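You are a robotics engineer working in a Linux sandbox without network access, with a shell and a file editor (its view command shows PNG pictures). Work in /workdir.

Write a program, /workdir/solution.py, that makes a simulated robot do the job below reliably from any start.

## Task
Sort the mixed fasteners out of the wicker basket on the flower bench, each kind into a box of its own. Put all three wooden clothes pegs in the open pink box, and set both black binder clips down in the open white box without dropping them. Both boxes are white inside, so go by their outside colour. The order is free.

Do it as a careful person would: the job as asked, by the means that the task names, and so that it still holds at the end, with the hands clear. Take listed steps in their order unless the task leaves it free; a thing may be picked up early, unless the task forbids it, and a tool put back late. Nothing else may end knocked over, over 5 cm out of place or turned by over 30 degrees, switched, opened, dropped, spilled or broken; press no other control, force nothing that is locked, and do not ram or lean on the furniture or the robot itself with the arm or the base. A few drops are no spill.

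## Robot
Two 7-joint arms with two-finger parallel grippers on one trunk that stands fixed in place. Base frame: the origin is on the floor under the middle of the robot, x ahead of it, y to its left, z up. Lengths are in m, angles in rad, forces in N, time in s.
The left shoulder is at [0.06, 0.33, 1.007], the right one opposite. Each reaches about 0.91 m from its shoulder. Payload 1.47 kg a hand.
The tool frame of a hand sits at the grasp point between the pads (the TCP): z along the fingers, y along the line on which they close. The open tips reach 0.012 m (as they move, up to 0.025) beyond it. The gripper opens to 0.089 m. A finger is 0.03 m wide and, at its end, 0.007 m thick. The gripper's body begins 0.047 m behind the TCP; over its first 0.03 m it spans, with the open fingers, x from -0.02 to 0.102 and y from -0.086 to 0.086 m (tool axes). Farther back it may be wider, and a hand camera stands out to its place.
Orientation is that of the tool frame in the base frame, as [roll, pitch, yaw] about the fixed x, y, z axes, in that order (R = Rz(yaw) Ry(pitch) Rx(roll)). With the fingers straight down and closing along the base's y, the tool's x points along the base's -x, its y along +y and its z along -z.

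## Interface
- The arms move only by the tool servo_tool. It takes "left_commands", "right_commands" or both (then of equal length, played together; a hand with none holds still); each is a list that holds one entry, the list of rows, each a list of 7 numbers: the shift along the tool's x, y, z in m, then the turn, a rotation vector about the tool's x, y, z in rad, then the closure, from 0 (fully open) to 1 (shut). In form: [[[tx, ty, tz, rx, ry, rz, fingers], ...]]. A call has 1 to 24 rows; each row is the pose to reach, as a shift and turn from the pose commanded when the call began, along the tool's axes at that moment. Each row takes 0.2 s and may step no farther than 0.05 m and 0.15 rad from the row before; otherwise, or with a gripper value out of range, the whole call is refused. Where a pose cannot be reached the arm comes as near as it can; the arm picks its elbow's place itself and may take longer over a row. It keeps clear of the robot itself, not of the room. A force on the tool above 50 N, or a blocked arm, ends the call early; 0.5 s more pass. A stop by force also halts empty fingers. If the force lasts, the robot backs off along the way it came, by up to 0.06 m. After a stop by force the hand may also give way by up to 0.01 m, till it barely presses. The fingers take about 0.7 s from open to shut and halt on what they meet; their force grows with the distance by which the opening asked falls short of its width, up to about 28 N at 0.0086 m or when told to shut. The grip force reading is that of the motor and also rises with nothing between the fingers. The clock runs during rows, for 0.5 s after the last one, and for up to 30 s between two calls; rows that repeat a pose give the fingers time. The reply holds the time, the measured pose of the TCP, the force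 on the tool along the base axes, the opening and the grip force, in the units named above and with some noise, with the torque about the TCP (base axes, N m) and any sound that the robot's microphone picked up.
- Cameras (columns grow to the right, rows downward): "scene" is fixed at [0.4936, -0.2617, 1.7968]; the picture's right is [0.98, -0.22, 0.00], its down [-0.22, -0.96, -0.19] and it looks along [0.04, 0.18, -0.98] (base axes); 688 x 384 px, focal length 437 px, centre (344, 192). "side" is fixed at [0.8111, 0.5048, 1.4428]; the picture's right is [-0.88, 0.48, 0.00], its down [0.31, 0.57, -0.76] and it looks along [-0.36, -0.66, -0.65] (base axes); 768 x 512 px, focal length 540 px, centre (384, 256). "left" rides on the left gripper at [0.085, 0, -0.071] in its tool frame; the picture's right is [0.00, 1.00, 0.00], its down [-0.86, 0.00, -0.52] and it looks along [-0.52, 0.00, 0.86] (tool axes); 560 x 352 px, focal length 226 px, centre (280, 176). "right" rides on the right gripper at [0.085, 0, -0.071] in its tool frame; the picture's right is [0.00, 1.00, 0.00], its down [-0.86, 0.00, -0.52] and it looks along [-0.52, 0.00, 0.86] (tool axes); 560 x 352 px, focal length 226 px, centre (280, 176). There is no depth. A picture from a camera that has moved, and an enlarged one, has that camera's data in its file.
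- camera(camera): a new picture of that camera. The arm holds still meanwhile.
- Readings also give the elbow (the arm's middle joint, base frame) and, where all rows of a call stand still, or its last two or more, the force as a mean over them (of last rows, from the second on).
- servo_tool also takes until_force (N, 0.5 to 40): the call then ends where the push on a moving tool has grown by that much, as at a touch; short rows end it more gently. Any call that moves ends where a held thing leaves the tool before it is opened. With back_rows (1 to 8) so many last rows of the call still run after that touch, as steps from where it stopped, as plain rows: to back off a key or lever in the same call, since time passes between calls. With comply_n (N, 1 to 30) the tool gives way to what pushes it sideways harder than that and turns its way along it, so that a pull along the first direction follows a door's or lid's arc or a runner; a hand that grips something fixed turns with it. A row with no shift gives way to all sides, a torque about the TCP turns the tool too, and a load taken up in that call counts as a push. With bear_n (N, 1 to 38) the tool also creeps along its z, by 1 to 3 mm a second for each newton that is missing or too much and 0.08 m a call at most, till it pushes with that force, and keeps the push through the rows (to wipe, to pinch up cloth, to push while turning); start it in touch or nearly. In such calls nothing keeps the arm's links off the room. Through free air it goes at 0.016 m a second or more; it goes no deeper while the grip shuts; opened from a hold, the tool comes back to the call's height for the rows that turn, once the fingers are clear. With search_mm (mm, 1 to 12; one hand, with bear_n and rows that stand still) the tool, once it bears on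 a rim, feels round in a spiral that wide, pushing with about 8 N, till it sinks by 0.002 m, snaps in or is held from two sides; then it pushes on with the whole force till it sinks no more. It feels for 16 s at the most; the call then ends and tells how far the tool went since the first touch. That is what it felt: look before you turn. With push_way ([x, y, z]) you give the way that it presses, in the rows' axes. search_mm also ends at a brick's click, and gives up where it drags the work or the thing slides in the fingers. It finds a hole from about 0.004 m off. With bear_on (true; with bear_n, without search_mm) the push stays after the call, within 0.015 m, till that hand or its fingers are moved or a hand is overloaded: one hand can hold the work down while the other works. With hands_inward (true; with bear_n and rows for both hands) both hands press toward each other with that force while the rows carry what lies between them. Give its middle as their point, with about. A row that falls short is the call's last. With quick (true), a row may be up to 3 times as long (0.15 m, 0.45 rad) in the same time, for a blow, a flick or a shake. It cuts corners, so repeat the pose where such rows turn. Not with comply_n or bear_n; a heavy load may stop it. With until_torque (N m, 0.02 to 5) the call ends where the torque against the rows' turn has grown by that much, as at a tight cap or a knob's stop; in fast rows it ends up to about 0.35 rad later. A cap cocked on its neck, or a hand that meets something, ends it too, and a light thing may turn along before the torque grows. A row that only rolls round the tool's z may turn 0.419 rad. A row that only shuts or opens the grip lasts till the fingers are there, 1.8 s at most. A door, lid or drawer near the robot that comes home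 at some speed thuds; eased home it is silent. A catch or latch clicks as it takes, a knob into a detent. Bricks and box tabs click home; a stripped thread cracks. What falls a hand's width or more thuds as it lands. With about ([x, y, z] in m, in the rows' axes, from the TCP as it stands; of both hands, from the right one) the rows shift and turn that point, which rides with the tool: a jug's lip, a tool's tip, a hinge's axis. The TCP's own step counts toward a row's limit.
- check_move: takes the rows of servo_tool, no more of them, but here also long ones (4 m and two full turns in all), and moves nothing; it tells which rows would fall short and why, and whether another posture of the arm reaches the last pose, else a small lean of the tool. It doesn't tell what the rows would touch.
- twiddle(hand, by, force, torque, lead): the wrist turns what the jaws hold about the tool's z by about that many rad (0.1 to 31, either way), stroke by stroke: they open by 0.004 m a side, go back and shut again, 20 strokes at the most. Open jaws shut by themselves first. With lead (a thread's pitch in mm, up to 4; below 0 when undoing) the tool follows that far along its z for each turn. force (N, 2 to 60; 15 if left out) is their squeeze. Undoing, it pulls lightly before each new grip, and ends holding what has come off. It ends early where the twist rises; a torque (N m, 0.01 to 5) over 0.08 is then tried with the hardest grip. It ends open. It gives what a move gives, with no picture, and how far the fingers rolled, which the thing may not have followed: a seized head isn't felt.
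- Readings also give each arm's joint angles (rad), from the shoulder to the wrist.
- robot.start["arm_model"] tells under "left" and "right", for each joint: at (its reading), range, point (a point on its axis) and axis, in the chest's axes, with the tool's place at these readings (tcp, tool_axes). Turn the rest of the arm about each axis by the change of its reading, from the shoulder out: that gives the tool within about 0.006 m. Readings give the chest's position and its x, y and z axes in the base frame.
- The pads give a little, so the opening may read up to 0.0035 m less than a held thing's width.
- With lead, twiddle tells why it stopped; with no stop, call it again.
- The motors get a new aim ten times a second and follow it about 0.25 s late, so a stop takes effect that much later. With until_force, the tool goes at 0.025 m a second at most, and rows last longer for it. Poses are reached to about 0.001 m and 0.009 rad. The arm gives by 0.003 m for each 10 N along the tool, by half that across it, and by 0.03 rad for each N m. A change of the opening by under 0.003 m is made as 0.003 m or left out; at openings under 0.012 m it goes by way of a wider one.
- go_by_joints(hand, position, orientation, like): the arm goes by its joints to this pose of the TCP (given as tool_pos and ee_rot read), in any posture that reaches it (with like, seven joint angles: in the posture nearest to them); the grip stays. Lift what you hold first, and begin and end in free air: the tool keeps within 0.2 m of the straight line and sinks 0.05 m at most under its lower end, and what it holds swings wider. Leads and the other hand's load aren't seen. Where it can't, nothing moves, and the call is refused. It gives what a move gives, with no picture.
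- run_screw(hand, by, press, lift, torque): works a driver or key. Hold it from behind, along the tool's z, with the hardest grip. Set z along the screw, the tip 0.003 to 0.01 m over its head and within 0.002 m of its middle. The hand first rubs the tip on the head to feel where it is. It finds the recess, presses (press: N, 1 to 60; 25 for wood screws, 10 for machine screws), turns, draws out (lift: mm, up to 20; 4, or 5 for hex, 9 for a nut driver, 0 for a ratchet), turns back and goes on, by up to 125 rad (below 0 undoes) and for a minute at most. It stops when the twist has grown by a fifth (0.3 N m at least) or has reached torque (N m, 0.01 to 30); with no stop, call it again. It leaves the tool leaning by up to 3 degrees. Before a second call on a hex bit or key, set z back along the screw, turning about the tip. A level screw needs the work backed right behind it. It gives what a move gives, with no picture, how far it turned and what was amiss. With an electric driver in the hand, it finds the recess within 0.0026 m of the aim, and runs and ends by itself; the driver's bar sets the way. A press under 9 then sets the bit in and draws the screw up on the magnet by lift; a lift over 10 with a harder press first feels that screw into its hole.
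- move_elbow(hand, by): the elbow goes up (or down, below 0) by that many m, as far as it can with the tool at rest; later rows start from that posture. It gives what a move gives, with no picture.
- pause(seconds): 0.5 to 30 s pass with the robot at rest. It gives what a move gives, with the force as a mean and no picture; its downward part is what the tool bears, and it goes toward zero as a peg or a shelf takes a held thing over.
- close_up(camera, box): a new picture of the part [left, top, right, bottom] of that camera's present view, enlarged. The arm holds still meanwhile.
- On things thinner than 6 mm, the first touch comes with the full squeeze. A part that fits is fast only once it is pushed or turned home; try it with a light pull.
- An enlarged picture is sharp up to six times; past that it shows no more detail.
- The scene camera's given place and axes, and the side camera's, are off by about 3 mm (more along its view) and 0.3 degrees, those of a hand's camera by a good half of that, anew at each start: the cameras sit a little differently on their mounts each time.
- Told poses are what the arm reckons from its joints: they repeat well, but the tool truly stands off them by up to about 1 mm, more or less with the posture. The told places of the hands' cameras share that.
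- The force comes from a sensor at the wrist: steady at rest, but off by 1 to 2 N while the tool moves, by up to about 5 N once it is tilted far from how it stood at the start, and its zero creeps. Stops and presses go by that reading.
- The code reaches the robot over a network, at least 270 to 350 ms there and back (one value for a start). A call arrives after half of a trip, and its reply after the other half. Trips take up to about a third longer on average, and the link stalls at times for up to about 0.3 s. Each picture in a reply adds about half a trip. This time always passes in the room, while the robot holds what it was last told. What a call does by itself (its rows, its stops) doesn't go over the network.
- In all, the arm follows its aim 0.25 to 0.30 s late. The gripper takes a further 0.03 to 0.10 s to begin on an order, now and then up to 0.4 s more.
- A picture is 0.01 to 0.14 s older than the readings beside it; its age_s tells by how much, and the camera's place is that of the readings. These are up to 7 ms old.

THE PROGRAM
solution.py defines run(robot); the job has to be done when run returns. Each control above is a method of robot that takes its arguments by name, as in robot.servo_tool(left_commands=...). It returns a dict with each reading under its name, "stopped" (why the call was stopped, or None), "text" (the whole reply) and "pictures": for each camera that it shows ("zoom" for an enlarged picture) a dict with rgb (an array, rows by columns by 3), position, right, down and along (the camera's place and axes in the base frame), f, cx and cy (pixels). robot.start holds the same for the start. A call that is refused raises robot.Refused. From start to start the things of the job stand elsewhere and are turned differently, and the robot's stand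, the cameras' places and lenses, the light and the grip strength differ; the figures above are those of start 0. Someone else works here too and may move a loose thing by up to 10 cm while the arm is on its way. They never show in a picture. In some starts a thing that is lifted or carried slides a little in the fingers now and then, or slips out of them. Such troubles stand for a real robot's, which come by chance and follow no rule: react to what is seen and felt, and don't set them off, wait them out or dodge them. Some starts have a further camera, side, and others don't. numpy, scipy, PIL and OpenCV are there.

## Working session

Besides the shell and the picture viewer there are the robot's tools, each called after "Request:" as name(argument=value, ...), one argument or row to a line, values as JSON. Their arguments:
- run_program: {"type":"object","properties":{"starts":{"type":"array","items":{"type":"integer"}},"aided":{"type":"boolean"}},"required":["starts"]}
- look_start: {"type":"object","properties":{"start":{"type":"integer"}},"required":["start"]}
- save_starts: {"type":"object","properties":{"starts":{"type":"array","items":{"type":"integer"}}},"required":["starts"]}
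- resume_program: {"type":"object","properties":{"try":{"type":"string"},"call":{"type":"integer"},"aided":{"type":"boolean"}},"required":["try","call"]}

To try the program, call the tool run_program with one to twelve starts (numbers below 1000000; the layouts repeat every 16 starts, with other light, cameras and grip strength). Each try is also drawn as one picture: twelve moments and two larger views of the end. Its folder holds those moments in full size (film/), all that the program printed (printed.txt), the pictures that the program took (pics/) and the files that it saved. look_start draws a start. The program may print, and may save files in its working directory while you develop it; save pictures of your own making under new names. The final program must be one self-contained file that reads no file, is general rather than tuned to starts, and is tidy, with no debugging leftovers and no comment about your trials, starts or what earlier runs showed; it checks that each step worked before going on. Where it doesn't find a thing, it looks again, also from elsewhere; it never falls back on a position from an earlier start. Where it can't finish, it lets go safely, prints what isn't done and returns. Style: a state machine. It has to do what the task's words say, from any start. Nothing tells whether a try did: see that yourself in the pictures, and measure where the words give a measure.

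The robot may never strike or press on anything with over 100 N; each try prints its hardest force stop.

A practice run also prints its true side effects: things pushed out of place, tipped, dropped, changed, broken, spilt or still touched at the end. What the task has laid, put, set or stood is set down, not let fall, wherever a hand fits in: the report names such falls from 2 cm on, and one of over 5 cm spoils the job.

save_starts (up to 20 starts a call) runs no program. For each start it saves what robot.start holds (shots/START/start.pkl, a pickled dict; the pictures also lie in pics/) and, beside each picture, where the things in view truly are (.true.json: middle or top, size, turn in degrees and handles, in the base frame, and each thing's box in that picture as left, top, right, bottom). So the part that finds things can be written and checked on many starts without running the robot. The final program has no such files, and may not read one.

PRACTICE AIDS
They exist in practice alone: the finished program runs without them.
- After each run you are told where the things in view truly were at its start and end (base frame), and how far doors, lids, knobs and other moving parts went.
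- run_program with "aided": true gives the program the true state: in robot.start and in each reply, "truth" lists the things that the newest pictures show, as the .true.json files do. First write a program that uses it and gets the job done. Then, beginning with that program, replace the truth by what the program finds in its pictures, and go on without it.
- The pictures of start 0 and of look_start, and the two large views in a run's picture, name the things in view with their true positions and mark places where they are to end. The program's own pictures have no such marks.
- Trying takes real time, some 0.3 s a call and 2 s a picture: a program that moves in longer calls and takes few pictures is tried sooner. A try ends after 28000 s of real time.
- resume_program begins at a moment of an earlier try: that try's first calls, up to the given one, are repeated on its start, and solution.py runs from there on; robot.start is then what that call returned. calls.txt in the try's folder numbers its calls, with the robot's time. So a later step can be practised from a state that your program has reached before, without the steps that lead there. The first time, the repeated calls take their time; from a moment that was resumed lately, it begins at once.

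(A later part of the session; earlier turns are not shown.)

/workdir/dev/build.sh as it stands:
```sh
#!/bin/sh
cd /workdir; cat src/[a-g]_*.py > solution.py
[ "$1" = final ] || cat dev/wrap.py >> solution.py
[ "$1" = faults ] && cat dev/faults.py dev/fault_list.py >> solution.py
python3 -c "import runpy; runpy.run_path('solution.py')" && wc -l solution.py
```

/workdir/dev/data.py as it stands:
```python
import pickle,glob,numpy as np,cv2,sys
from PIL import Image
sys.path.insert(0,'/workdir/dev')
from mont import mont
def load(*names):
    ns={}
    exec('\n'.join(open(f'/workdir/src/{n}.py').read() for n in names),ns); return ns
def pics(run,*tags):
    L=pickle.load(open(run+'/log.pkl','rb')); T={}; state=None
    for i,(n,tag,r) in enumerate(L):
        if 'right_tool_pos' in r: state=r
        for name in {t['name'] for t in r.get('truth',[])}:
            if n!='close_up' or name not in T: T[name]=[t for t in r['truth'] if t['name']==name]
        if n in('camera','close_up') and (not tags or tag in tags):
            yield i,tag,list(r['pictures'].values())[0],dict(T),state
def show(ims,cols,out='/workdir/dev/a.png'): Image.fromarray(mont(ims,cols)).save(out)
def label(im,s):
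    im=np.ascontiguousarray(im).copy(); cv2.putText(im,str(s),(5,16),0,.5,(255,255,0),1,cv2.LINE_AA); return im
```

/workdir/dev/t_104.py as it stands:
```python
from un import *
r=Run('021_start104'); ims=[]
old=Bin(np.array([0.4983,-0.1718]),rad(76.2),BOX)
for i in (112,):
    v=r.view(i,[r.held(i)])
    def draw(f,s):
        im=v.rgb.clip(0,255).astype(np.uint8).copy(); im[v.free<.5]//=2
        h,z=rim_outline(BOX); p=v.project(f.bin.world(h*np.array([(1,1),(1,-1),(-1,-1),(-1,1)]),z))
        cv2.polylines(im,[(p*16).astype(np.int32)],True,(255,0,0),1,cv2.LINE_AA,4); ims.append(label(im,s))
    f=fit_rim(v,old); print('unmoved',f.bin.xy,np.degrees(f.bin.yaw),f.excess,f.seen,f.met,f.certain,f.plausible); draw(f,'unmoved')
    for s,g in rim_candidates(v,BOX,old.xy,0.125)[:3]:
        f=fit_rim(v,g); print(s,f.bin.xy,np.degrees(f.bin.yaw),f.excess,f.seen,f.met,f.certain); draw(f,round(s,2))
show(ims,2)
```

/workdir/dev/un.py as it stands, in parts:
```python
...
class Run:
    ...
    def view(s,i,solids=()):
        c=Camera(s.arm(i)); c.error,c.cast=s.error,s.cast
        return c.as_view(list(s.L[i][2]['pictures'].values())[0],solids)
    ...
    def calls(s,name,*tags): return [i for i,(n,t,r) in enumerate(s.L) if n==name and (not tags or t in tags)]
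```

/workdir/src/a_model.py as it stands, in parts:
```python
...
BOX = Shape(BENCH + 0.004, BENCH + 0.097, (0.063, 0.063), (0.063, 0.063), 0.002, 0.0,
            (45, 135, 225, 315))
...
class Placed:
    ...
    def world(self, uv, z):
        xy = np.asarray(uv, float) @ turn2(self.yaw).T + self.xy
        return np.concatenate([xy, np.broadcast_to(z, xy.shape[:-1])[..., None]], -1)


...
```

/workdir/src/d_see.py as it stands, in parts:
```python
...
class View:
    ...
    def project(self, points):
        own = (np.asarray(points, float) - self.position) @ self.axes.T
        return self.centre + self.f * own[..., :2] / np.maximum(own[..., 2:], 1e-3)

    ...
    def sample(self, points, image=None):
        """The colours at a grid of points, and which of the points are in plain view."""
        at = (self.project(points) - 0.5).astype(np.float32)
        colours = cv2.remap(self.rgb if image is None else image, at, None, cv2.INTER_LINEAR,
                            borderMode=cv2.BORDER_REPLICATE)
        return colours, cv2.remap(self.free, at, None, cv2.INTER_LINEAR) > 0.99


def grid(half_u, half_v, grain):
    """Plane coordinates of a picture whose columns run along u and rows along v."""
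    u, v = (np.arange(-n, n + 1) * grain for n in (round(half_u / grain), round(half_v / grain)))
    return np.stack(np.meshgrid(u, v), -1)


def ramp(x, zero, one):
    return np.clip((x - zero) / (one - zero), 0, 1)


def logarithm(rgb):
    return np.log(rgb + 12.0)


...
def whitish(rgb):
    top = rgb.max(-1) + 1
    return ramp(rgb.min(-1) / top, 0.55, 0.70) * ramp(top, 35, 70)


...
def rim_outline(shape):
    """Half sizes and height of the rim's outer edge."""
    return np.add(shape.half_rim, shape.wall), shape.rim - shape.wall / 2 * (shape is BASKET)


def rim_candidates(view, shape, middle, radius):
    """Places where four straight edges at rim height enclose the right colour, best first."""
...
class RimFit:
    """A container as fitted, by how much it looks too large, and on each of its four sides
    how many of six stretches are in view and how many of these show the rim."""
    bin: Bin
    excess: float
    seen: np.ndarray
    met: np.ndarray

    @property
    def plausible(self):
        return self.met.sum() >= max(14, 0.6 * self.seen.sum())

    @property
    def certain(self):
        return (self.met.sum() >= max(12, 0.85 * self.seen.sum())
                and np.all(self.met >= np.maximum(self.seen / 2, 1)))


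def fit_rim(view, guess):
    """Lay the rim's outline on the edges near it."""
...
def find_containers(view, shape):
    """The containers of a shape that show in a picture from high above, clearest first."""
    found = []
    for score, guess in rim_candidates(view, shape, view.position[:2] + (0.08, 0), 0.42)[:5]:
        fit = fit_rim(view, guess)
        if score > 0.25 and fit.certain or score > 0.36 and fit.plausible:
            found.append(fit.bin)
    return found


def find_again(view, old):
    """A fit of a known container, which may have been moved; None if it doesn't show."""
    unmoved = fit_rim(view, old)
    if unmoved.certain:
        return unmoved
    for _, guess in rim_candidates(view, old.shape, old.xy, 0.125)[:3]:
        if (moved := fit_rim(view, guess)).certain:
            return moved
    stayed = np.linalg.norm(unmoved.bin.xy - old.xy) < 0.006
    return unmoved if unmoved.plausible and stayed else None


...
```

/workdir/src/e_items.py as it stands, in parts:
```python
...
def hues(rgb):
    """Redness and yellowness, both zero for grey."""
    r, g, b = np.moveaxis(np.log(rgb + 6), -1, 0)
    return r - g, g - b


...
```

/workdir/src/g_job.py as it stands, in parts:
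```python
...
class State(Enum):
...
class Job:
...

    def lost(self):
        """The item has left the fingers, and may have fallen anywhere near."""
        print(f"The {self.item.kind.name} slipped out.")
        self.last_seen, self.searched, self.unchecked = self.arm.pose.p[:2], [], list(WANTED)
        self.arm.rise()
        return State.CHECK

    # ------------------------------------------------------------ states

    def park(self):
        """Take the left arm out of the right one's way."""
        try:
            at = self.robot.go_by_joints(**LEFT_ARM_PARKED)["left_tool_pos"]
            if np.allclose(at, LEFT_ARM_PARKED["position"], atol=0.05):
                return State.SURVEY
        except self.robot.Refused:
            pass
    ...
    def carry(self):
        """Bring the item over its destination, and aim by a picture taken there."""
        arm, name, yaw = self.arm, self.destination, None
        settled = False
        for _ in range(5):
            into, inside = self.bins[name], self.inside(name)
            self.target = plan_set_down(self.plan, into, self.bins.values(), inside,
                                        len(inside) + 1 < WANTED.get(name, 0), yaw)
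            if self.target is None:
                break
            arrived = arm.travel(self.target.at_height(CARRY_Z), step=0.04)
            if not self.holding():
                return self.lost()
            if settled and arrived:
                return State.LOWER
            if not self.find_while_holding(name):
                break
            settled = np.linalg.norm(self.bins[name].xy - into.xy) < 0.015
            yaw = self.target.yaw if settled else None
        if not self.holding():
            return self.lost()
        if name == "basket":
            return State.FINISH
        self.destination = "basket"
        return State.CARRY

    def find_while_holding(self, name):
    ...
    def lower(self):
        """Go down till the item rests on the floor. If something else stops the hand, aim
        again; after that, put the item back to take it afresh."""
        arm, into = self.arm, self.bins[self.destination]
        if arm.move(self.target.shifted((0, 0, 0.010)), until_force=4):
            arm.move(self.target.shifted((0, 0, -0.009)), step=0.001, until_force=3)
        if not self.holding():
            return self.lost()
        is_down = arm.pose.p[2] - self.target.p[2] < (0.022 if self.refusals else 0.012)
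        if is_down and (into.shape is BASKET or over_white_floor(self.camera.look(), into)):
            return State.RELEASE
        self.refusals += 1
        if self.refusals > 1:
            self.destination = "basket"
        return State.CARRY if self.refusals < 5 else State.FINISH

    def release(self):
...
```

```bash
cd /workdir/dev && python3 - <<'E'
import pickle,numpy as np
R=pickle.load(open('false.pkl','rb'))
T=[r for r in R if r[4]<0.008 and r[3]==9]; F=[r for r in R if r[4]>0.015]
print(len(T),len(F))
for k,n in ((5,'excess'),(8,'white'),(9,'smooth'),(10,'both')):
    print(n,'true',np.percentile([r[k] for r in T],[0,1,5,50,95,99,100]).round(4),'\n   false',np.percentile([r[k] for r in F],[0,50,90,99,100]).round(4))
cert=lambda r: r[7].sum()>=max(12,.85*r[6].sum()) and np.all(r[7]>=np.maximum(r[6]/2,1))
print('true certain',np.mean([cert(r) for r in T]))
for r in T:
    if not cert(r): print('T',r[0],r[1],r[2],round(r[4],4),round(r[5],4),r[6],r[7],np.round(r[8:],2))
for r in sorted(F,key=lambda r:-r[7].sum()/max(r[6].sum(),14))[:15]: print('F',r[0],r[1],r[2],round(r[3],2),round(r[4],3),round(r[5],4),r[6],r[7],np.round(r[8:],2))
E
```

```text
436 452
excess true [-0.0009 -0.0006 -0.0005 -0.0001  0.0003  0.0007  0.0042] 
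   false [-0.0075 -0.0001  0.0019  0.0039  0.0068]
white true [0.7996 0.8407 0.8906 0.9675 0.9979 1.     1.    ] 
   false [0.4447 0.8423 0.9732 0.9941 0.9998]
smooth true [0.3008 0.3165 0.3506 0.4754 0.6845 0.7261 0.8846] 
   false [0.083  0.5412 0.7329 0.8153 0.8853]
both true [0.269  0.2908 0.3286 0.4642 0.6832 0.7254 0.8846] 
   false [0.0086 0.5028 0.7212 0.7862 0.8155]
true certain 0.8577981651376146
T 014_start49 59 carry 0.0011 -0.0004 [6 6 5 0] [6 6 5 0] [0.91 0.65 0.63]
T 014_start49 136 carry 0.0029 0.0004 [4 0 2 6] [4 0 1 6] [0.99 0.88 0.88]
T 014_start49 138 carry 0.002 0.0008 [4 0 2 6] [4 0 1 6] [0.99 0.65 0.65]
T 014_start49 140 carry 0.0038 0.0005 [2 5 2 0] [2 5 1 0] [1.   0.68 0.68]
T 014_start49 142 carry 0.0 0.0005 [0 5 0 3] [0 5 0 3] [0.85 0.37 0.34]
T 014_start49 144 carry 0.0007 -0.0 [0 3 0 0] [0 3 0 0] [0.96 0.38 0.37]
T 014_start49 147 carry 0.004 0.0 [4 1 0 4] [4 1 0 3] [0.81 0.77 0.75]
T 014_start51 22 carry 0.0001 -0.0003 [6 5 0 5] [6 5 0 5] [0.99 0.68 0.68]
T 014_start51 44 carry 0.0045 -0.0004 [6 0 5 6] [6 0 5 6] [0.96 0.57 0.56]
T 014_start52 22 carry 0.0001 -0.0002 [5 6 5 0] [5 6 5 0] [0.97 0.63 0.62]
T 014_start52 44 carry 0.0024 -0.0006 [6 5 0 5] [6 5 0 5] [0.91 0.55 0.54]
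T 014_start54 26 carry 0.0001 -0.0003 [6 5 0 6] [6 5 0 6] [0.98 0.69 0.68]
T 014_start54 48 carry 0.0012 -0.0002 [6 0 5 6] [6 0 5 6] [0.98 0.67 0.66]
T 014_start55 24 carry 0.0001 -0.0002 [5 6 5 0] [5 6 5 0] [1.   0.71 0.7 ]
T 014_start55 46 carry 0.001 -0.0005 [6 6 0 5] [6 6 0 5] [0.97 0.54 0.53]
T 014_start55 116 carry 0.0008 -0.0001 [4 0 6 6] [4 0 6 6] [0.91 0.42 0.41]
T 014_start56 46 carry 0.0009 -0.0003 [6 6 5 0] [6 6 5 0] [0.89 0.55 0.51]
T 014_start56 118 carry 0.0006 -0.0004 [4 0 6 6] [4 0 6 6] [0.9  0.53 0.52]
T 015_start49 35 carry 0.0 -0.0003 [5 6 5 0] [5 6 5 0] [0.97 0.7  0.7 ]
T 015_start49 79 carry 0.0016 -0.0005 [6 5 0 5] [6 5 0 5] [0.91 0.53 0.5 ]
T 015_start58 22 carry 0.0001 -0.0003 [6 0 5 6] [6 0 5 6] [0.98 0.66 0.66]
T 015_start58 55 carry 0.0036 -0.0006 [6 5 0 5] [6 5 0 5] [0.98 0.59 0.58]
T 015_start59 22 carry 0.0 -0.0002 [6 6 0 5] [6 6 0 5] [0.98 0.61 0.61]
T 015_start59 44 carry 0.0009 -0.0003 [6 6 0 5] [6 6 0 5] [0.94 0.54 0.52]
T 015_start60 22 carry 0.0001 -0.0003 [6 5 0 5] [6 5 0 5] [1.   0.66 0.66]
T 015_start60 55 carry 0.0015 -0.0004 [6 6 5 0] [6 6 5 0] [0.97 0.59 0.59]
T 015_start61 35 carry 0.0001 -0.0001 [4 6 5 0] [4 6 5 0] [0.99 0.65 0.65]
T 015_start62 22 carry 0.0001 -0.0005 [6 5 0 6] [6 5 0 6] [0.98 0.57 0.57]
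T 015_start62 44 carry 0.0001 -0.0005 [6 6 0 5] [6 6 0 5] [0.95 0.5  0.49]
T 015_start63 24 carry 0.0001 -0.0006 [6 6 0 5] [6 6 0 5] [0.99 0.59 0.59]
T 015_start63 46 carry 0.0038 -0.0005 [6 6 5 0] [6 6 5 0] [0.95 0.57 0.56]
T 017_start72 46 carry 0.0012 -0.0003 [6 6 0 6] [6 6 0 6] [0.95 0.5  0.49]
T 017_start74 77 carry 0.0011 0.0003 [6 0 6 6] [6 0 6 6] [0.96 0.55 0.54]
T 017_start75 22 carry 0.0001 -0.0004 [6 6 0 5] [6 6 0 5] [0.99 0.62 0.61]
T 017_start75 44 carry 0.0021 -0.0003 [6 6 5 0] [6 6 5 0] [0.97 0.59 0.58]
T 017_start76 22 carry 0.0 -0.0004 [5 6 6 0] [5 6 6 0] [0.96 0.63 0.63]
T 017_start76 44 carry 0.0036 -0.0005 [6 6 0 5] [6 6 0 5] [0.95 0.6  0.58]
T 017_start78 22 carry 0.0001 -0.0003 [5 6 6 0] [5 6 6 0] [0.99 0.52 0.52]
T 017_start78 44 carry 0.0011 0.0 [6 6 0 5] [6 6 0 5] [0.96 0.53 0.52]
T 017_start83 24 carry 0.0 -0.0 [5 0 5 6] [5 0 5 6] [0.98 0.66 0.66]
T 017_start83 57 carry 0.0048 -0.0006 [6 5 0 6] [6 5 0 6] [0.9  0.58 0.55]
T 021_start101 24 carry 0.0001 -0.0004 [6 6 0 5] [6 6 0 5] [0.99 0.63 0.63]
T 021_start101 46 carry 0.0024 -0.0003 [5 6 5 0] [5 6 5 0] [0.97 0.58 0.56]
T 021_start102 24 carry 0.0 -0.0007 [6 5 0 6] [6 5 0 6] [0.99 0.72 0.71]
T 021_start102 48 carry 0.0001 -0.0006 [6 5 0 6] [6 5 0 6] [0.96 0.63 0.61]
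T 021_start103 24 carry 0.0001 -0.0005 [6 6 0 5] [6 6 0 5] [1.   0.62 0.62]
T 021_start103 46 carry 0.0016 -0.0004 [6 6 5 0] [6 6 5 0] [0.96 0.55 0.54]
T 021_start103 112 carry 0.0015 -0.0003 [4 0 6 6] [4 0 6 6] [0.95 0.55 0.55]
T 021_start104 46 carry 0.0004 -0.0002 [5 6 6 0] [5 6 6 0] [0.97 0.65 0.64]
T 021_start104 112 carry 0.0009 -0.0001 [4 0 6 6] [4 0 6 6] [0.96 0.5  0.5 ]
T 021_start104 114 carry 0.0034 -0.0 [5 6 5 0] [5 6 5 0] [0.95 0.7  0.69]
T 021_start104 116 carry 0.0047 0.0042 [1 0 4 6] [1 0 3 6] [1.   0.57 0.57]
T 021_start104 118 carry 0.0061 0.0001 [0 0 4 6] [0 0 3 6] [1.   0.63 0.63]
T 021_start104 121 carry 0.0032 -0.0004 [2 2 6 3] [0 1 6 2] [0.96 0.81 0.81]
T 021_start104 123 carry 0.0046 0.0003 [6 6 6 6] [6 1 6 6] [0.99 0.69 0.69]
T 021_start104 144 carry 0.005 0.004 [1 0 4 6] [1 0 3 6] [1.   0.56 0.56]
T 021_start104 146 carry 0.0035 0.0036 [1 0 4 6] [1 0 4 6] [1.   0.63 0.63]
T 021_start104 151 carry 0.0041 0.0003 [6 6 6 6] [6 1 6 6] [0.99 0.71 0.71]
T 021_start104 170 carry 0.0038 -0.0001 [5 6 6 1] [5 6 6 0] [0.95 0.69 0.68]
T 021_start106 22 carry 0.0 -0.0001 [6 0 5 6] [6 0 5 6] [0.99 0.6  0.6 ]
T 021_start106 44 carry 0.0003 -0.0002 [6 0 5 6] [6 0 5 6] [0.98 0.58 0.57]
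T 021_start97 24 carry 0.0 -0.0003 [6 6 5 0] [6 6 5 0] [0.98 0.69 0.69]
F 021_start104 112 carry 0.17 0.122 -0.0026 [4 1 6 6] [4 1 6 5] [0.86 0.5  0.47]
F 017_start83 143 check 0.12 0.123 -0.0016 [6 5 2 6] [6 2 1 6] [0.96 0.73 0.72]
F 014_start53 119 carry 0.09 0.118 -0.0027 [6 6 5 5] [6 1 5 5] [0.63 0.13 0.05]
F 014_start48 108 count 0.12 0.106 0.0001 [6 6 2 6] [4 4 2 5] [0.93 0.21 0.2 ]
F 015_start60 139 count 0.26 0.121 -0.0052 [6 6 6 6] [2 6 4 6] [0.96 0.76 0.75]
F 015_start60 130 check 0.33 0.115 0.0037 [6 5 2 6] [3 5 2 4] [0.98 0.7  0.69]
F 021_start104 114 carry 0.16 0.015 -0.0001 [5 6 6 2] [5 3 6 0] [0.93 0.65 0.63]
F 014_start48 94 carry 0.1 0.123 -0.0023 [1 6 6 5] [1 4 4 4] [0.85 0.3  0.25]
F 021_start104 118 carry 0.09 0.035 -0.0014 [1 1 6 6] [1 1 2 6] [0.87 0.45 0.45]
F 015_start62 6 calibrate 0.04 0.111 -0.0018 [6 6 5 0] [2 5 5 0] [0.71 0.26 0.21]
F 014_start48 32 check 0.09 0.106 0.0004 [6 5 3 6] [4 3 3 4] [0.74 0.23 0.2 ]
F 014_start54 120 carry 0.13 0.129 -0.0002 [5 3 6 6] [4 1 6 3] [0.89 0.73 0.69]
F 014_start48 195 count 0.12 0.106 0.0002 [6 6 1 6] [4 4 1 4] [0.91 0.2  0.19]
F 015_start61 219 count 0.18 0.109 -0.0053 [6 6 1 6] [2 6 1 4] [0.98 0.61 0.61]
F 021_start102 70 carry 0.17 0.109 -0.0003 [6 6 6 1] [3 6 4 0] [0.85 0.56 0.52]
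```

```bash
cd /workdir/dev && cat > t_exc.py <<'E'
from un import *
from multiprocessing import Pool
cv2.setNumThreads(1)
def one(name):
    r=Run(name); out=[]
    for i in r.calls('camera','inspect')[:6]:
        f=fit_rim(r.view(i),r.bins['basket']); out.append(('basket',f.excess,f.met.sum(),f.seen.sum()))
    for i in r.calls('camera','calibrate'):
        r0=(r.error,r.cast); r.error,r.cast=np.zeros(3),np.ones(3)
        f=fit_rim(r.view(i),r.bins['white']); out.append(('uncal',f.excess,f.met.sum(),f.seen.sum())); r.error,r.cast=r0
    return out
if __name__=='__main__':
    names=[p.split('/')[-1] for g in sys.argv[1:] for p in sorted(glob.glob('/workdir/runs/'+g+'*'))]
    with Pool(2) as p: R=sum(p.map(one,names,1),[])
    for k in('basket','uncal'):
        a=np.array([r[1:] for r in R if r[0]==k]); print(k,len(a),np.percentile(a[:,0],[0,5,50,95,100]).round(4),np.percentile(a[:,1]/a[:,2],[0,5,50]).round(2))
E
python3 t_exc.py 014 015 017 021; cat t_survey2.py
```

```text
basket 168 [-0.0033 -0.0028 -0.0022 -0.0016 -0.001 ] [0.95 1.   1.  ]
uncal 56 [-0.0009 -0.0002  0.0009  0.0023  0.0025] [1. 1. 1.]
"""Containers and colours in all survey pictures of unaided-style logs."""
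from un import *
from multiprocessing import Pool
cv2.setNumThreads(1)
def one(r):
    L=pickle.load(open(r+'/log.pkl','rb')); o=[]
    for i,(n,t,x) in enumerate(L):
        if 'right_tool_pos' in x: a=Arm(types.SimpleNamespace(start=x),'right')
        if n=='camera' and t=='survey' and len(o)<5:
            v=Camera(a).as_view(x['pictures']['right'],()); K=find_containers(v,BASKET); X=find_containers(v,BOX)
            o.append(f"K{len(K)} "+' '.join(f"{(colour_outside(v,b,[*K[:1],*[c for c in X if c is not b]]) or '?')[0]}{(b.xy*100).round().astype(int).tolist()}" for b in X))
    return r[-8:].strip('_start'),o
if __name__=='__main__':
    with Pool(2) as p:
        for n,o in sorted(p.map(one,[r for a in sys.argv[1:] for r in glob.glob('/workdir/runs/'+a+'*')]),key=lambda x:int(x[0])%16): print(int(n)%16,n,' | '.join(o))
```

```bash
cd /workdir/dev && cat > t_green.py <<'E'
from un import *
from multiprocessing import Pool
cv2.setNumThreads(1)
def one(name):
    r=Run(name); i=r.calls('camera','calibrate')[0]; cast=r.cast; r.cast=np.ones(3); v=r.view(i); b=r.bins['white']
    uv=grid(0.06,0.06,0.002); rgb,seen=v.sample(b.world(uv,BOX.rim)); rg=lambda c:(logarithm(c)@(1,-1,0))
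    w=rgb[seen]
    uv=grid(0.09,0.09,0.002); ring=np.abs(uv).max(-1)>0.075; rgb,seen=v.sample(b.world(uv,BOX.rim)); o=rgb[seen&ring]
    o=o[hues(o/cast)[0]<-0.1]
    return name[-4:],np.percentile(rg(w),[2,50]).round(2),np.percentile(w.max(-1),[2,50]).round(),np.percentile(rg(o),[10,50,90]).round(2),np.percentile(o.max(-1),[50,90]).round(),whitish(o).mean().round(2)
if __name__=='__main__':
    names=[p.split('/')[-1] for g in sys.argv[1:] for p in sorted(glob.glob('/workdir/runs/'+g+'*'))]
    with Pool(2) as p:
        for x in p.map(one,names,1): print(*x)
E
python3 t_green.py 014 015 016 017 021
```

```text
rt48 [-0.    0.09] [ 90. 217.] [-0.32 -0.2  -0.04] [68. 94.] 0.66
rt49 [0.03 0.04] [ 59. 122.] [-0.4  -0.27 -0.08] [35. 48.] 0.06
rt51 [-0.03 -0.01] [ 79. 178.] [-0.42 -0.32 -0.14] [48. 68.] 0.25
rt52 [0.01 0.03] [ 74. 141.] [-0.42 -0.28 -0.1 ] [44. 59.] 0.15
rt53 [0.01 0.03] [ 99. 181.] [-0.4  -0.29 -0.11] [60. 78.] 0.44
rt54 [0.05 0.07] [ 85. 168.] [-0.34 -0.22 -0.06] [50. 68.] 0.37
rt55 [0.07 0.1 ] [ 75. 175.] [-0.32 -0.21 -0.03] [48. 70.] 0.32
rt56 [0.01 0.03] [ 56. 149.] [-0.39 -0.28 -0.11] [41. 60.] 0.19
rt49 [0.03 0.04] [ 60. 123.] [-0.4  -0.28 -0.08] [35. 48.] 0.06
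rt57 [0.05 0.07] [ 65. 167.] [-0.36 -0.24 -0.05] [48. 72.] 0.3
rt58 [-0.05 -0.02] [ 97. 171.] [-0.45 -0.33 -0.15] [56. 76.] 0.32
rt59 [0.11 0.14] [ 76. 179.] [-0.3  -0.18  0.  ] [50. 74.] 0.31
rt60 [0.03 0.04] [ 80. 172.] [-0.4  -0.27 -0.09] [59. 82.] 0.37
rt61 [-0.    0.02] [ 69. 158.] [-0.42 -0.29 -0.1 ] [45. 67.] 0.2
rt62 [0.01 0.03] [ 78. 157.] [-0.38 -0.24 -0.1 ] [50. 67.] 0.32
rt63 [0.01 0.03] [ 71. 137.] [-0.4  -0.26 -0.1 ] [41. 55.] 0.17
rt66 [-0.    0.01] [ 83. 174.] [-0.43 -0.3  -0.12] [43. 70.] 0.2
rt67 [-0.01  0.  ] [ 79. 175.] [-0.42 -0.31 -0.12] [44. 65.] 0.21
rt68 [0.02 0.05] [ 94. 164.] [-0.39 -0.27 -0.09] [46. 67.] 0.25
rt69 [-0.04  0.01] [ 82. 148.] [-0.47 -0.34 -0.13] [51. 71.] 0.23
rt70 [0.04 0.05] [ 63. 129.] [-0.36 -0.25 -0.08] [39. 57.] 0.16
rt71 [0.06 0.08] [ 62. 157.] [-0.33 -0.21 -0.04] [46. 65.] 0.28
rt72 [0.04 0.05] [ 69. 151.] [-0.35 -0.25 -0.08] [45. 62.] 0.27
rt74 [-0.02  0.02] [ 75. 146.] [-0.45 -0.32 -0.11] [45. 67.] 0.18
rt75 [-0.01 -0.  ] [ 84. 171.] [-0.44 -0.34 -0.14] [57. 79.] 0.31
rt76 [0.06 0.08] [ 60. 138.] [-0.39 -0.26 -0.06] [47. 65.] 0.23
rt78 [-0.    0.01] [ 73. 151.] [-0.42 -0.29 -0.11] [42. 68.] 0.18
rt83 [0.02 0.05] [ 58. 130.] [-0.39 -0.27 -0.08] [37. 54.] 0.12
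t101 [-0.05 -0.03] [ 91. 169.] [-0.46 -0.34 -0.16] [53. 74.] 0.25
t102 [0.03 0.04] [ 75. 153.] [-0.36 -0.24 -0.08] [48. 60.] 0.24
t103 [0.   0.01] [ 72. 187.] [-0.41 -0.29 -0.11] [56. 78.] 0.4
t104 [0.03 0.04] [ 78. 173.] [-0.36 -0.25 -0.09] [51. 71.] 0.38
t106 [0.02 0.07] [ 72. 139.] [-0.39 -0.24 -0.06] [49. 69.] 0.22
rt97 [0.   0.02] [ 73. 145.] [-0.42 -0.3  -0.11] [46. 65.] 0.19
```

```bash
cd /workdir && python3 - <<'E'
p='src/d_see.py'; s=open(p).read()
s=s.replace("""    top = rgb.max(-1) + 1
    return ramp(rgb.min(-1) / top, 0.55, 0.70) * ramp(top, 35, 70)
""","""    top, not_green = rgb.max(-1) + 1, ramp(logarithm(rgb) @ (1, -1, 0), -0.20, -0.10)
    return ramp(rgb.min(-1) / top, 0.55, 0.70) * ramp(top, 35, 70) * not_green
""")
s=s.replace("""        return (self.met.sum() >= max(12, 0.85 * self.seen.sum())
                and np.all(self.met >= np.maximum(self.seen / 2, 1)))
""","""        return (self.met.sum() >= max(12, 0.85 * self.seen.sum())
                and np.all(self.met >= self.seen // 2) and np.sum(self.met >= 2) >= 3)
""")
open(p,'w').write(s)
p='src/g_job.py'; s=open(p).read()
s=s.replace("""        if name == "basket":
            return State.FINISH
        self.destination = "basket"
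        return State.CARRY
""","""        return State.FINISH if name == "basket" else self.put_back()
""")
s=s.replace("""        self.refusals += 1
        if self.refusals > 1:
            self.destination = "basket"
        return State.CARRY if self.refusals < 5 else State.FINISH
""","""        self.refusals += 1
        if self.refusals == 2 and into.shape is BOX:
            return self.put_back()
        return State.CARRY if self.refusals < 5 else State.FINISH
""")
s=s.replace("""    # ------------------------------------------------------------ states
""","""    def put_back(self):
        \"\"\"Return the item to the basket, to look at its box again with an empty hand.\"\"\"
        self.unchecked.append(self.destination)
        self.destination = "basket"
        return State.CARRY

    # ------------------------------------------------------------ states
""")
open(p,'w').write(s)
E
cd dev && python3 t_104.py && python3 t_false.py 014 015 017 021 && python3 - <<'E'
import pickle,numpy as np
R=pickle.load(open('false.pkl','rb'))
T=[r for r in R if r[4]<0.008 and r[3]==9]; F=[r for r in R if r[4]>0.015]
cert=lambda r: r[7].sum()>=max(12,.85*r[6].sum()) and np.all(r[7]>=r[6]//2) and np.sum(r[7]>=2)>=3
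print(len(T),len(F),'true certain',np.mean([cert(r) for r in T]),'false certain',sum(cert(r) for r in F))
for r in T:
    if not cert(r): print('T',r[0],r[1],r[2],round(r[4],4),round(r[5],4),r[6],r[7],np.round(r[8:],2))
for r in sorted(F,key=lambda r:-r[7].sum()/max(r[6].sum(),14))[:8]: print('F',r[0],r[1],r[2],round(r[3],2),round(r[4],3),round(r[5],4),r[6],r[7],np.round(r[8:],2))
E
python3 t_survey2.py 014 015 018 021 | cut -c1-150
```

```text
unmoved [ 0.49826047 -0.17381572] 76.19858198320722 -0.00015157993511715734 [4 0 6 6] [4 0 6 6] True True
0.19251134991645813 [ 0.49827099 -0.17377881] 76.19107921014607 -0.0001290400370843555 [4 0 6 6] [4 0 6 6] True
0.069969043135643 [ 0.40043127 -0.24331452] -0.1214411962226426 -0.002608585673332775 [4 1 6 6] [1 0 6 3] False
1167
436 300 true certain 0.9701834862385321 false certain 0
T 014_start49 136 carry 0.0029 0.0004 [4 0 2 6] [4 0 1 6] [0.99 0.88 0.88]
T 014_start49 138 carry 0.002 0.0008 [4 0 2 6] [4 0 1 6] [0.99 0.65 0.65]
T 014_start49 140 carry 0.0038 0.0005 [2 5 2 0] [2 5 1 0] [1.   0.68 0.68]
T 014_start49 142 carry 0.0 0.0005 [0 5 0 3] [0 5 0 3] [0.85 0.37 0.34]
T 014_start49 144 carry 0.0007 -0.0 [0 3 0 0] [0 3 0 0] [0.96 0.38 0.37]
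T 014_start49 147 carry 0.004 0.0 [4 1 0 4] [4 1 0 3] [0.81 0.77 0.75]
T 021_start104 116 carry 0.0047 0.0042 [1 0 4 6] [1 0 3 6] [1.   0.57 0.57]
T 021_start104 118 carry 0.0061 0.0001 [0 0 4 6] [0 0 3 6] [1.   0.63 0.63]
T 021_start104 121 carry 0.0032 -0.0004 [2 2 6 3] [0 1 6 2] [0.96 0.81 0.81]
T 021_start104 123 carry 0.0046 0.0003 [6 6 6 6] [6 1 6 6] [0.99 0.69 0.69]
T 021_start104 144 carry 0.005 0.004 [1 0 4 6] [1 0 3 6] [1.   0.56 0.56]
T 021_start104 146 carry 0.0035 0.0036 [1 0 4 6] [1 0 4 6] [1.   0.63 0.63]
T 021_start104 151 carry 0.0041 0.0003 [6 6 6 6] [6 1 6 6] [0.99 0.71 0.71]
F 017_start83 143 check 0.12 0.123 -0.0016 [6 5 2 6] [6 2 1 6] [0.96 0.73 0.72]
F 015_start60 139 count 0.26 0.121 -0.0052 [6 6 6 6] [2 6 4 6] [0.96 0.76 0.75]
F 021_start104 114 carry 0.16 0.015 -0.0001 [5 6 6 2] [5 3 6 0] [0.93 0.65 0.63]
F 015_start60 130 check 0.33 0.115 0.0037 [6 5 2 6] [3 5 2 3] [0.98 0.7  0.69]
F 015_start61 219 count 0.18 0.109 -0.0053 [6 6 1 6] [2 6 1 4] [0.98 0.61 0.61]
F 017_start83 57 carry 0.18 0.088 0.0016 [6 6 5 5] [1 5 5 4] [0.92 0.59 0.58]
F 017_start83 152 count 0.22 0.125 0.0004 [6 6 6 4] [6 2 3 4] [0.97 0.71 0.71]
F 015_start57 130 check 0.27 0.11 -0.0031 [6 6 4 2] [6 2 2 2] [0.99 0.73 0.72]
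0 48 K1 p[65, -18] | K0 p[65, -18] w[63, -38]
1 49 K1 ?[44, -18] p[50, -39] | K0 ?[50, -39] w[44, -18]
1 49 K1 ?[44, -18] p[50, -39] | K0 ?[50, -39] w[43, -18]
1 97 K1 ?[43, -19] p[50, -39] | K0 ?[50, -39] w[43, -18]
3 51 K1 w[52, -25] p[58, -44] w[30, -23]
4 52 K1 p[63, -20] w[46, -32]
5 53 K1 ?[43, -19] p[61, -17] | K0 p[61, -17] w[43, -19]
5 101 K1 ?[44, -19] p[61, -17] | K0 p[62, -17] w[44, -19]
6 54 K1 ?[43, -16] p[49, -39] | K0 ?[49, -38] w[43, -16] | K1 ?[43, -17]
6 102 K1 ?[44, -16] p[49, -38] | K0 ?[49, -38] w[44, -16]
7 55 K1 ?[47, -23] p[54, -46] | K0 ?[54, -46] w[48, -24]
7 103 K1 ?[48, -23] p[54, -46] | K0 ?[54, -46] w[48, -24]
8 56 K1 ?[50, -17] p[52, -39] | K0 ?[52, -39] w[50, -17]
8 200 K1 ?[50, -17] p[52, -39] | K0 ?[52, -39] w[50, -17]
8 104 K1 ?[49, -17] p[52, -38] | K0 ?[52, -39] w[50, -17]
9 57 K1 w[45, -33] p[63, -25]
9 201 K1 w[45, -33] p[63, -25]
10 58 K1 p[57, -17] w[39, -36]
10 202 K1 p[56, -17] w[39, -36]
10 106 K1 p[56, -17] w[39, -36]
11 59 K1 w[47, -37] p[63, -20]
11 203 K1 w[47, -37] p[63, -20]
12 60 K1 w[48, -26] p[63, -20]
12 204 K1 p[63, -20] w[48, -26]
13 61 K1 ?[45, -20] p[63, -20] | K0 p[63, -20] w[45, -20]
13 205 K1 ?[45, -20] p[63, -20] | K0 p[63, -20] w[45, -20] | K0  | K0  | K0 
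14 62 K1 w[55, -40] p[58, -20]
15 63 K1 ?[46, -23] p[63, -25] | K0 p[63, -25] w[46, -23]
```

```bash
cd /workdir/dev && cat > t_51.py <<'E'
from un import *
ims=[]
for name in sys.argv[1:]:
    r=Run(name); r.error,r.cast=np.zeros(3),np.ones(3)
    i=r.calls('camera','survey')[0]; v=r.view(i); im=v.rgb.clip(0,255).astype(np.uint8).copy()
    for s,g in rim_candidates(v,BOX,v.position[:2]+(0.08,0),0.42)[:5]:
        f=fit_rim(v,g); print(round(s,2),f.bin.xy.round(3),round(f.excess,4),f.seen,f.met,f.certain,f.plausible)
        h,z=rim_outline(BOX); p=v.project(f.bin.world(h*np.array([(1,1),(1,-1),(-1,-1),(-1,1)]),z))
        cv2.polylines(im,[(p*16).astype(np.int32)],True,(255,0,0),1,cv2.LINE_AA,4)
    ims.append(im)
show(ims,2)
E
python3 t_51.py 014_start51 021_start106
```

```text
0.73 [ 0.524 -0.251] 0.0022 [6 6 6 6] [6 2 1 6] False True
0.47 [ 0.575 -0.438] 0.0008 [6 6 6 6] [6 3 6 6] True True
0.27 [ 0.302 -0.227] 0.0017 [6 6 5 0] [6 4 5 0] True True
0.17 [ 0.368 -0.385] 0.0017 [6 2 2 6] [5 0 2 6] False False
0.1 [ 0.379 -0.143] -0.0008 [6 6 6 6] [2 2 1 1] False False
0.46 [ 0.559 -0.173] 0.0021 [6 6 6 6] [6 2 6 6] False True
0.25 [ 0.292 -0.193] 0.0007 [6 6 6 6] [0 1 6 4] False False
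0.25 [ 0.39  -0.356] 0.002 [6 4 2 6] [6 4 2 6] True True
0.13 [0.748 0.221] -0.0016 [0 6 6 3] [0 1 3 1] False False
0.11 [ 0.142 -0.193] 0.0009 [6 6 6 6] [6 0 3 2] False False
```

View /workdir/dev/a.png

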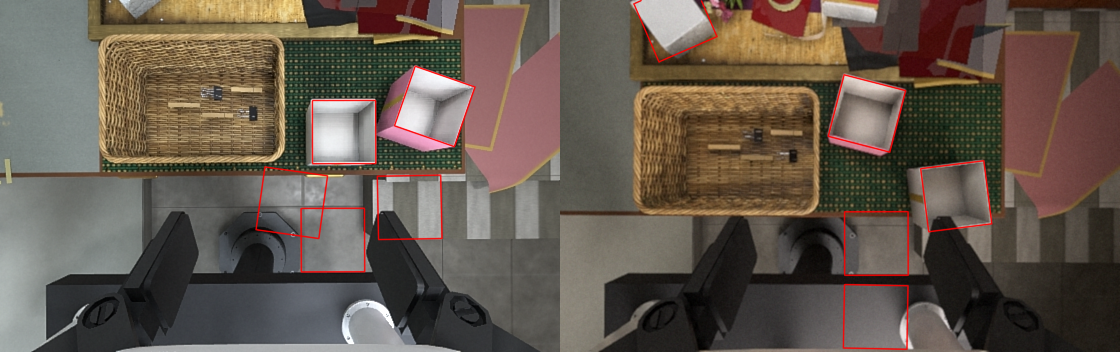

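```bash
cd /workdir && python3 - <<'E'
p='src/d_see.py'; s=open(p).read()
s=s.replace("""    @property
    def certain(self):
        return (self.met.sum() >= max(12, 0.85 * self.seen.sum())
                and np.all(self.met >= self.seen // 2) and np.sum(self.met >= 2) >= 3)
""","""    def holds_on(self, sides):
        \"\"\"Whether the rim shows nearly wherever it is in view, and on so many sides.\"\"\"
        return (self.met.sum() >= max(12, 0.85 * self.seen.sum())
                and np.all(self.met >= self.seen / 2) and np.count_nonzero(self.met) >= sides)
""")
s=s.replace("if score > 0.25 and fit.certain or","if score > 0.22 and fit.holds_on(sides=4) or")
s=s.replace("    if unmoved.certain:","    if unmoved.holds_on(sides=3):")
s=s.replace("(moved := fit_rim(view, guess)).certain:","(moved := fit_rim(view, guess)).holds_on(sides=4):")
open(p,'w').write(s)
E
grep -n certain src/*.py; cd dev; sed -i 's/f\.certain/f.holds_on(4)/g' t_104.py t_51.py; python3 t_survey2.py 014 015 016 017 018 021 | cut -c1-120
```

```text
0 48 K1 p[65, -18] | K0 p[65, -18] w[63, -38]
1 49 K1 ?[44, -18] p[50, -39] | K0 ?[50, -39] w[44, -18]
1 49 K1 ?[44, -18] p[50, -39] | K0 ?[50, -39] w[43, -18]
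1 97 K1 ?[43, -19] p[50, -39] | K0 ?[50, -39] w[43, -18]
2 66 K1 w[45, -43] p[63, -26]
3 51 K1 w[52, -25] p[58, -44]
3 67 K1 w[52, -25] p[57, -44]
3 83 K1 w[52, -25] | K0 w[52, -25] p[57, -43]
4 52 K1 p[63, -20] w[46, -32]
4 68 K1 p[63, -20] w[46, -31]
5 53 K1 ?[43, -19] p[61, -17] | K0 p[61, -17] w[43, -19]
5 69 K1 ?[44, -19] p[62, -17] | K0 p[62, -17] w[44, -19]
5 101 K1 ?[44, -19] p[61, -17] | K0 p[62, -17] w[44, -19]
6 54 K1 ?[43, -16] p[49, -39] | K0 ?[49, -38] w[43, -16] | K1 ?[43, -17]
6 70 K1 ?[43, -16] p[49, -38] | K0 ?[49, -38] w[43, -16]
6 102 K1 ?[44, -16] p[49, -38] | K0 ?[49, -38] w[44, -16]
7 55 K1 ?[47, -23] p[54, -46] | K0 ?[54, -46] w[48, -24]
7 71 K1 ?[48, -24] p[54, -46] | K0 ?[54, -46] w[48, -24]
7 103 K1 ?[48, -23] p[54, -46] | K0 ?[54, -46] w[48, -24]
8 56 K1 ?[50, -17] p[52, -39] | K0 ?[52, -39] w[50, -17]
8 72 K1 ?[50, -17] p[52, -39] | K0 ?[52, -39] w[50, -18]
8 200 K1 ?[50, -17] p[52, -39] | K0 ?[52, -39] w[50, -17]
8 104 K1 ?[49, -17] p[52, -38] | K0 ?[52, -39] w[50, -17]
9 57 K1 w[45, -33] p[63, -25]
9 201 K1 w[45, -33] p[63, -25]
10 58 K1 p[57, -17] w[39, -36]
10 74 K1 p[56, -17] w[39, -35]
10 202 K1 p[56, -17] w[39, -36]
10 106 K1 p[56, -17] w[39, -36]
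11 59 K1 w[47, -37] p[63, -20]
11 75 K1 w[47, -37] p[63, -20]
11 203 K1 w[47, -37] p[63, -20]
12 60 K1 w[48, -26] p[63, -20]
12 76 K1 p[63, -20] w[48, -26]
12 204 K1 p[63, -20] w[48, -26]
13 61 K1 ?[45, -20] p[63, -20] | K0 p[63, -20] w[45, -20]
13 205 K1 ?[45, -20] p[63, -20] | K0 p[63, -20] w[45, -20] | K0  | K0  | K0 
14 62 K1 w[55, -40] p[58, -20]
14 78 K1 w[55, -40] p[58, -20]
15 63 K1 ?[46, -23] p[63, -25] | K0 p[63, -25] w[46, -23]
```

```bash
cd /workdir && cat > dev/fault_list.py <<'E'
FAULTS = [("shift", "C", (-0.10, -0.075)), ("shift", "P", (0.04, 0.15)), ("drop", "C", "runner", 0.04, 30, 0.85),
          ("drop", "P", "runner", 0.03, 100, 0.85), ("drop", "C", "runner", 0.02, 100, 0.93), ("late", "C", (0.03, 0.0))]
E
dev/build.sh faults; grep -h "^fault" runs/018*/printed.txt
```

```text
1471 solution.py
fault 200 ('scatter', '', 7)
fault 201 ('scatter', '', 7)
fault 202 ('scatter', '', 7)
fault 203 ('scatter', '', 7)
fault 204 ('scatter', '', 7)
fault 205 ('scatter', '', 7)
```

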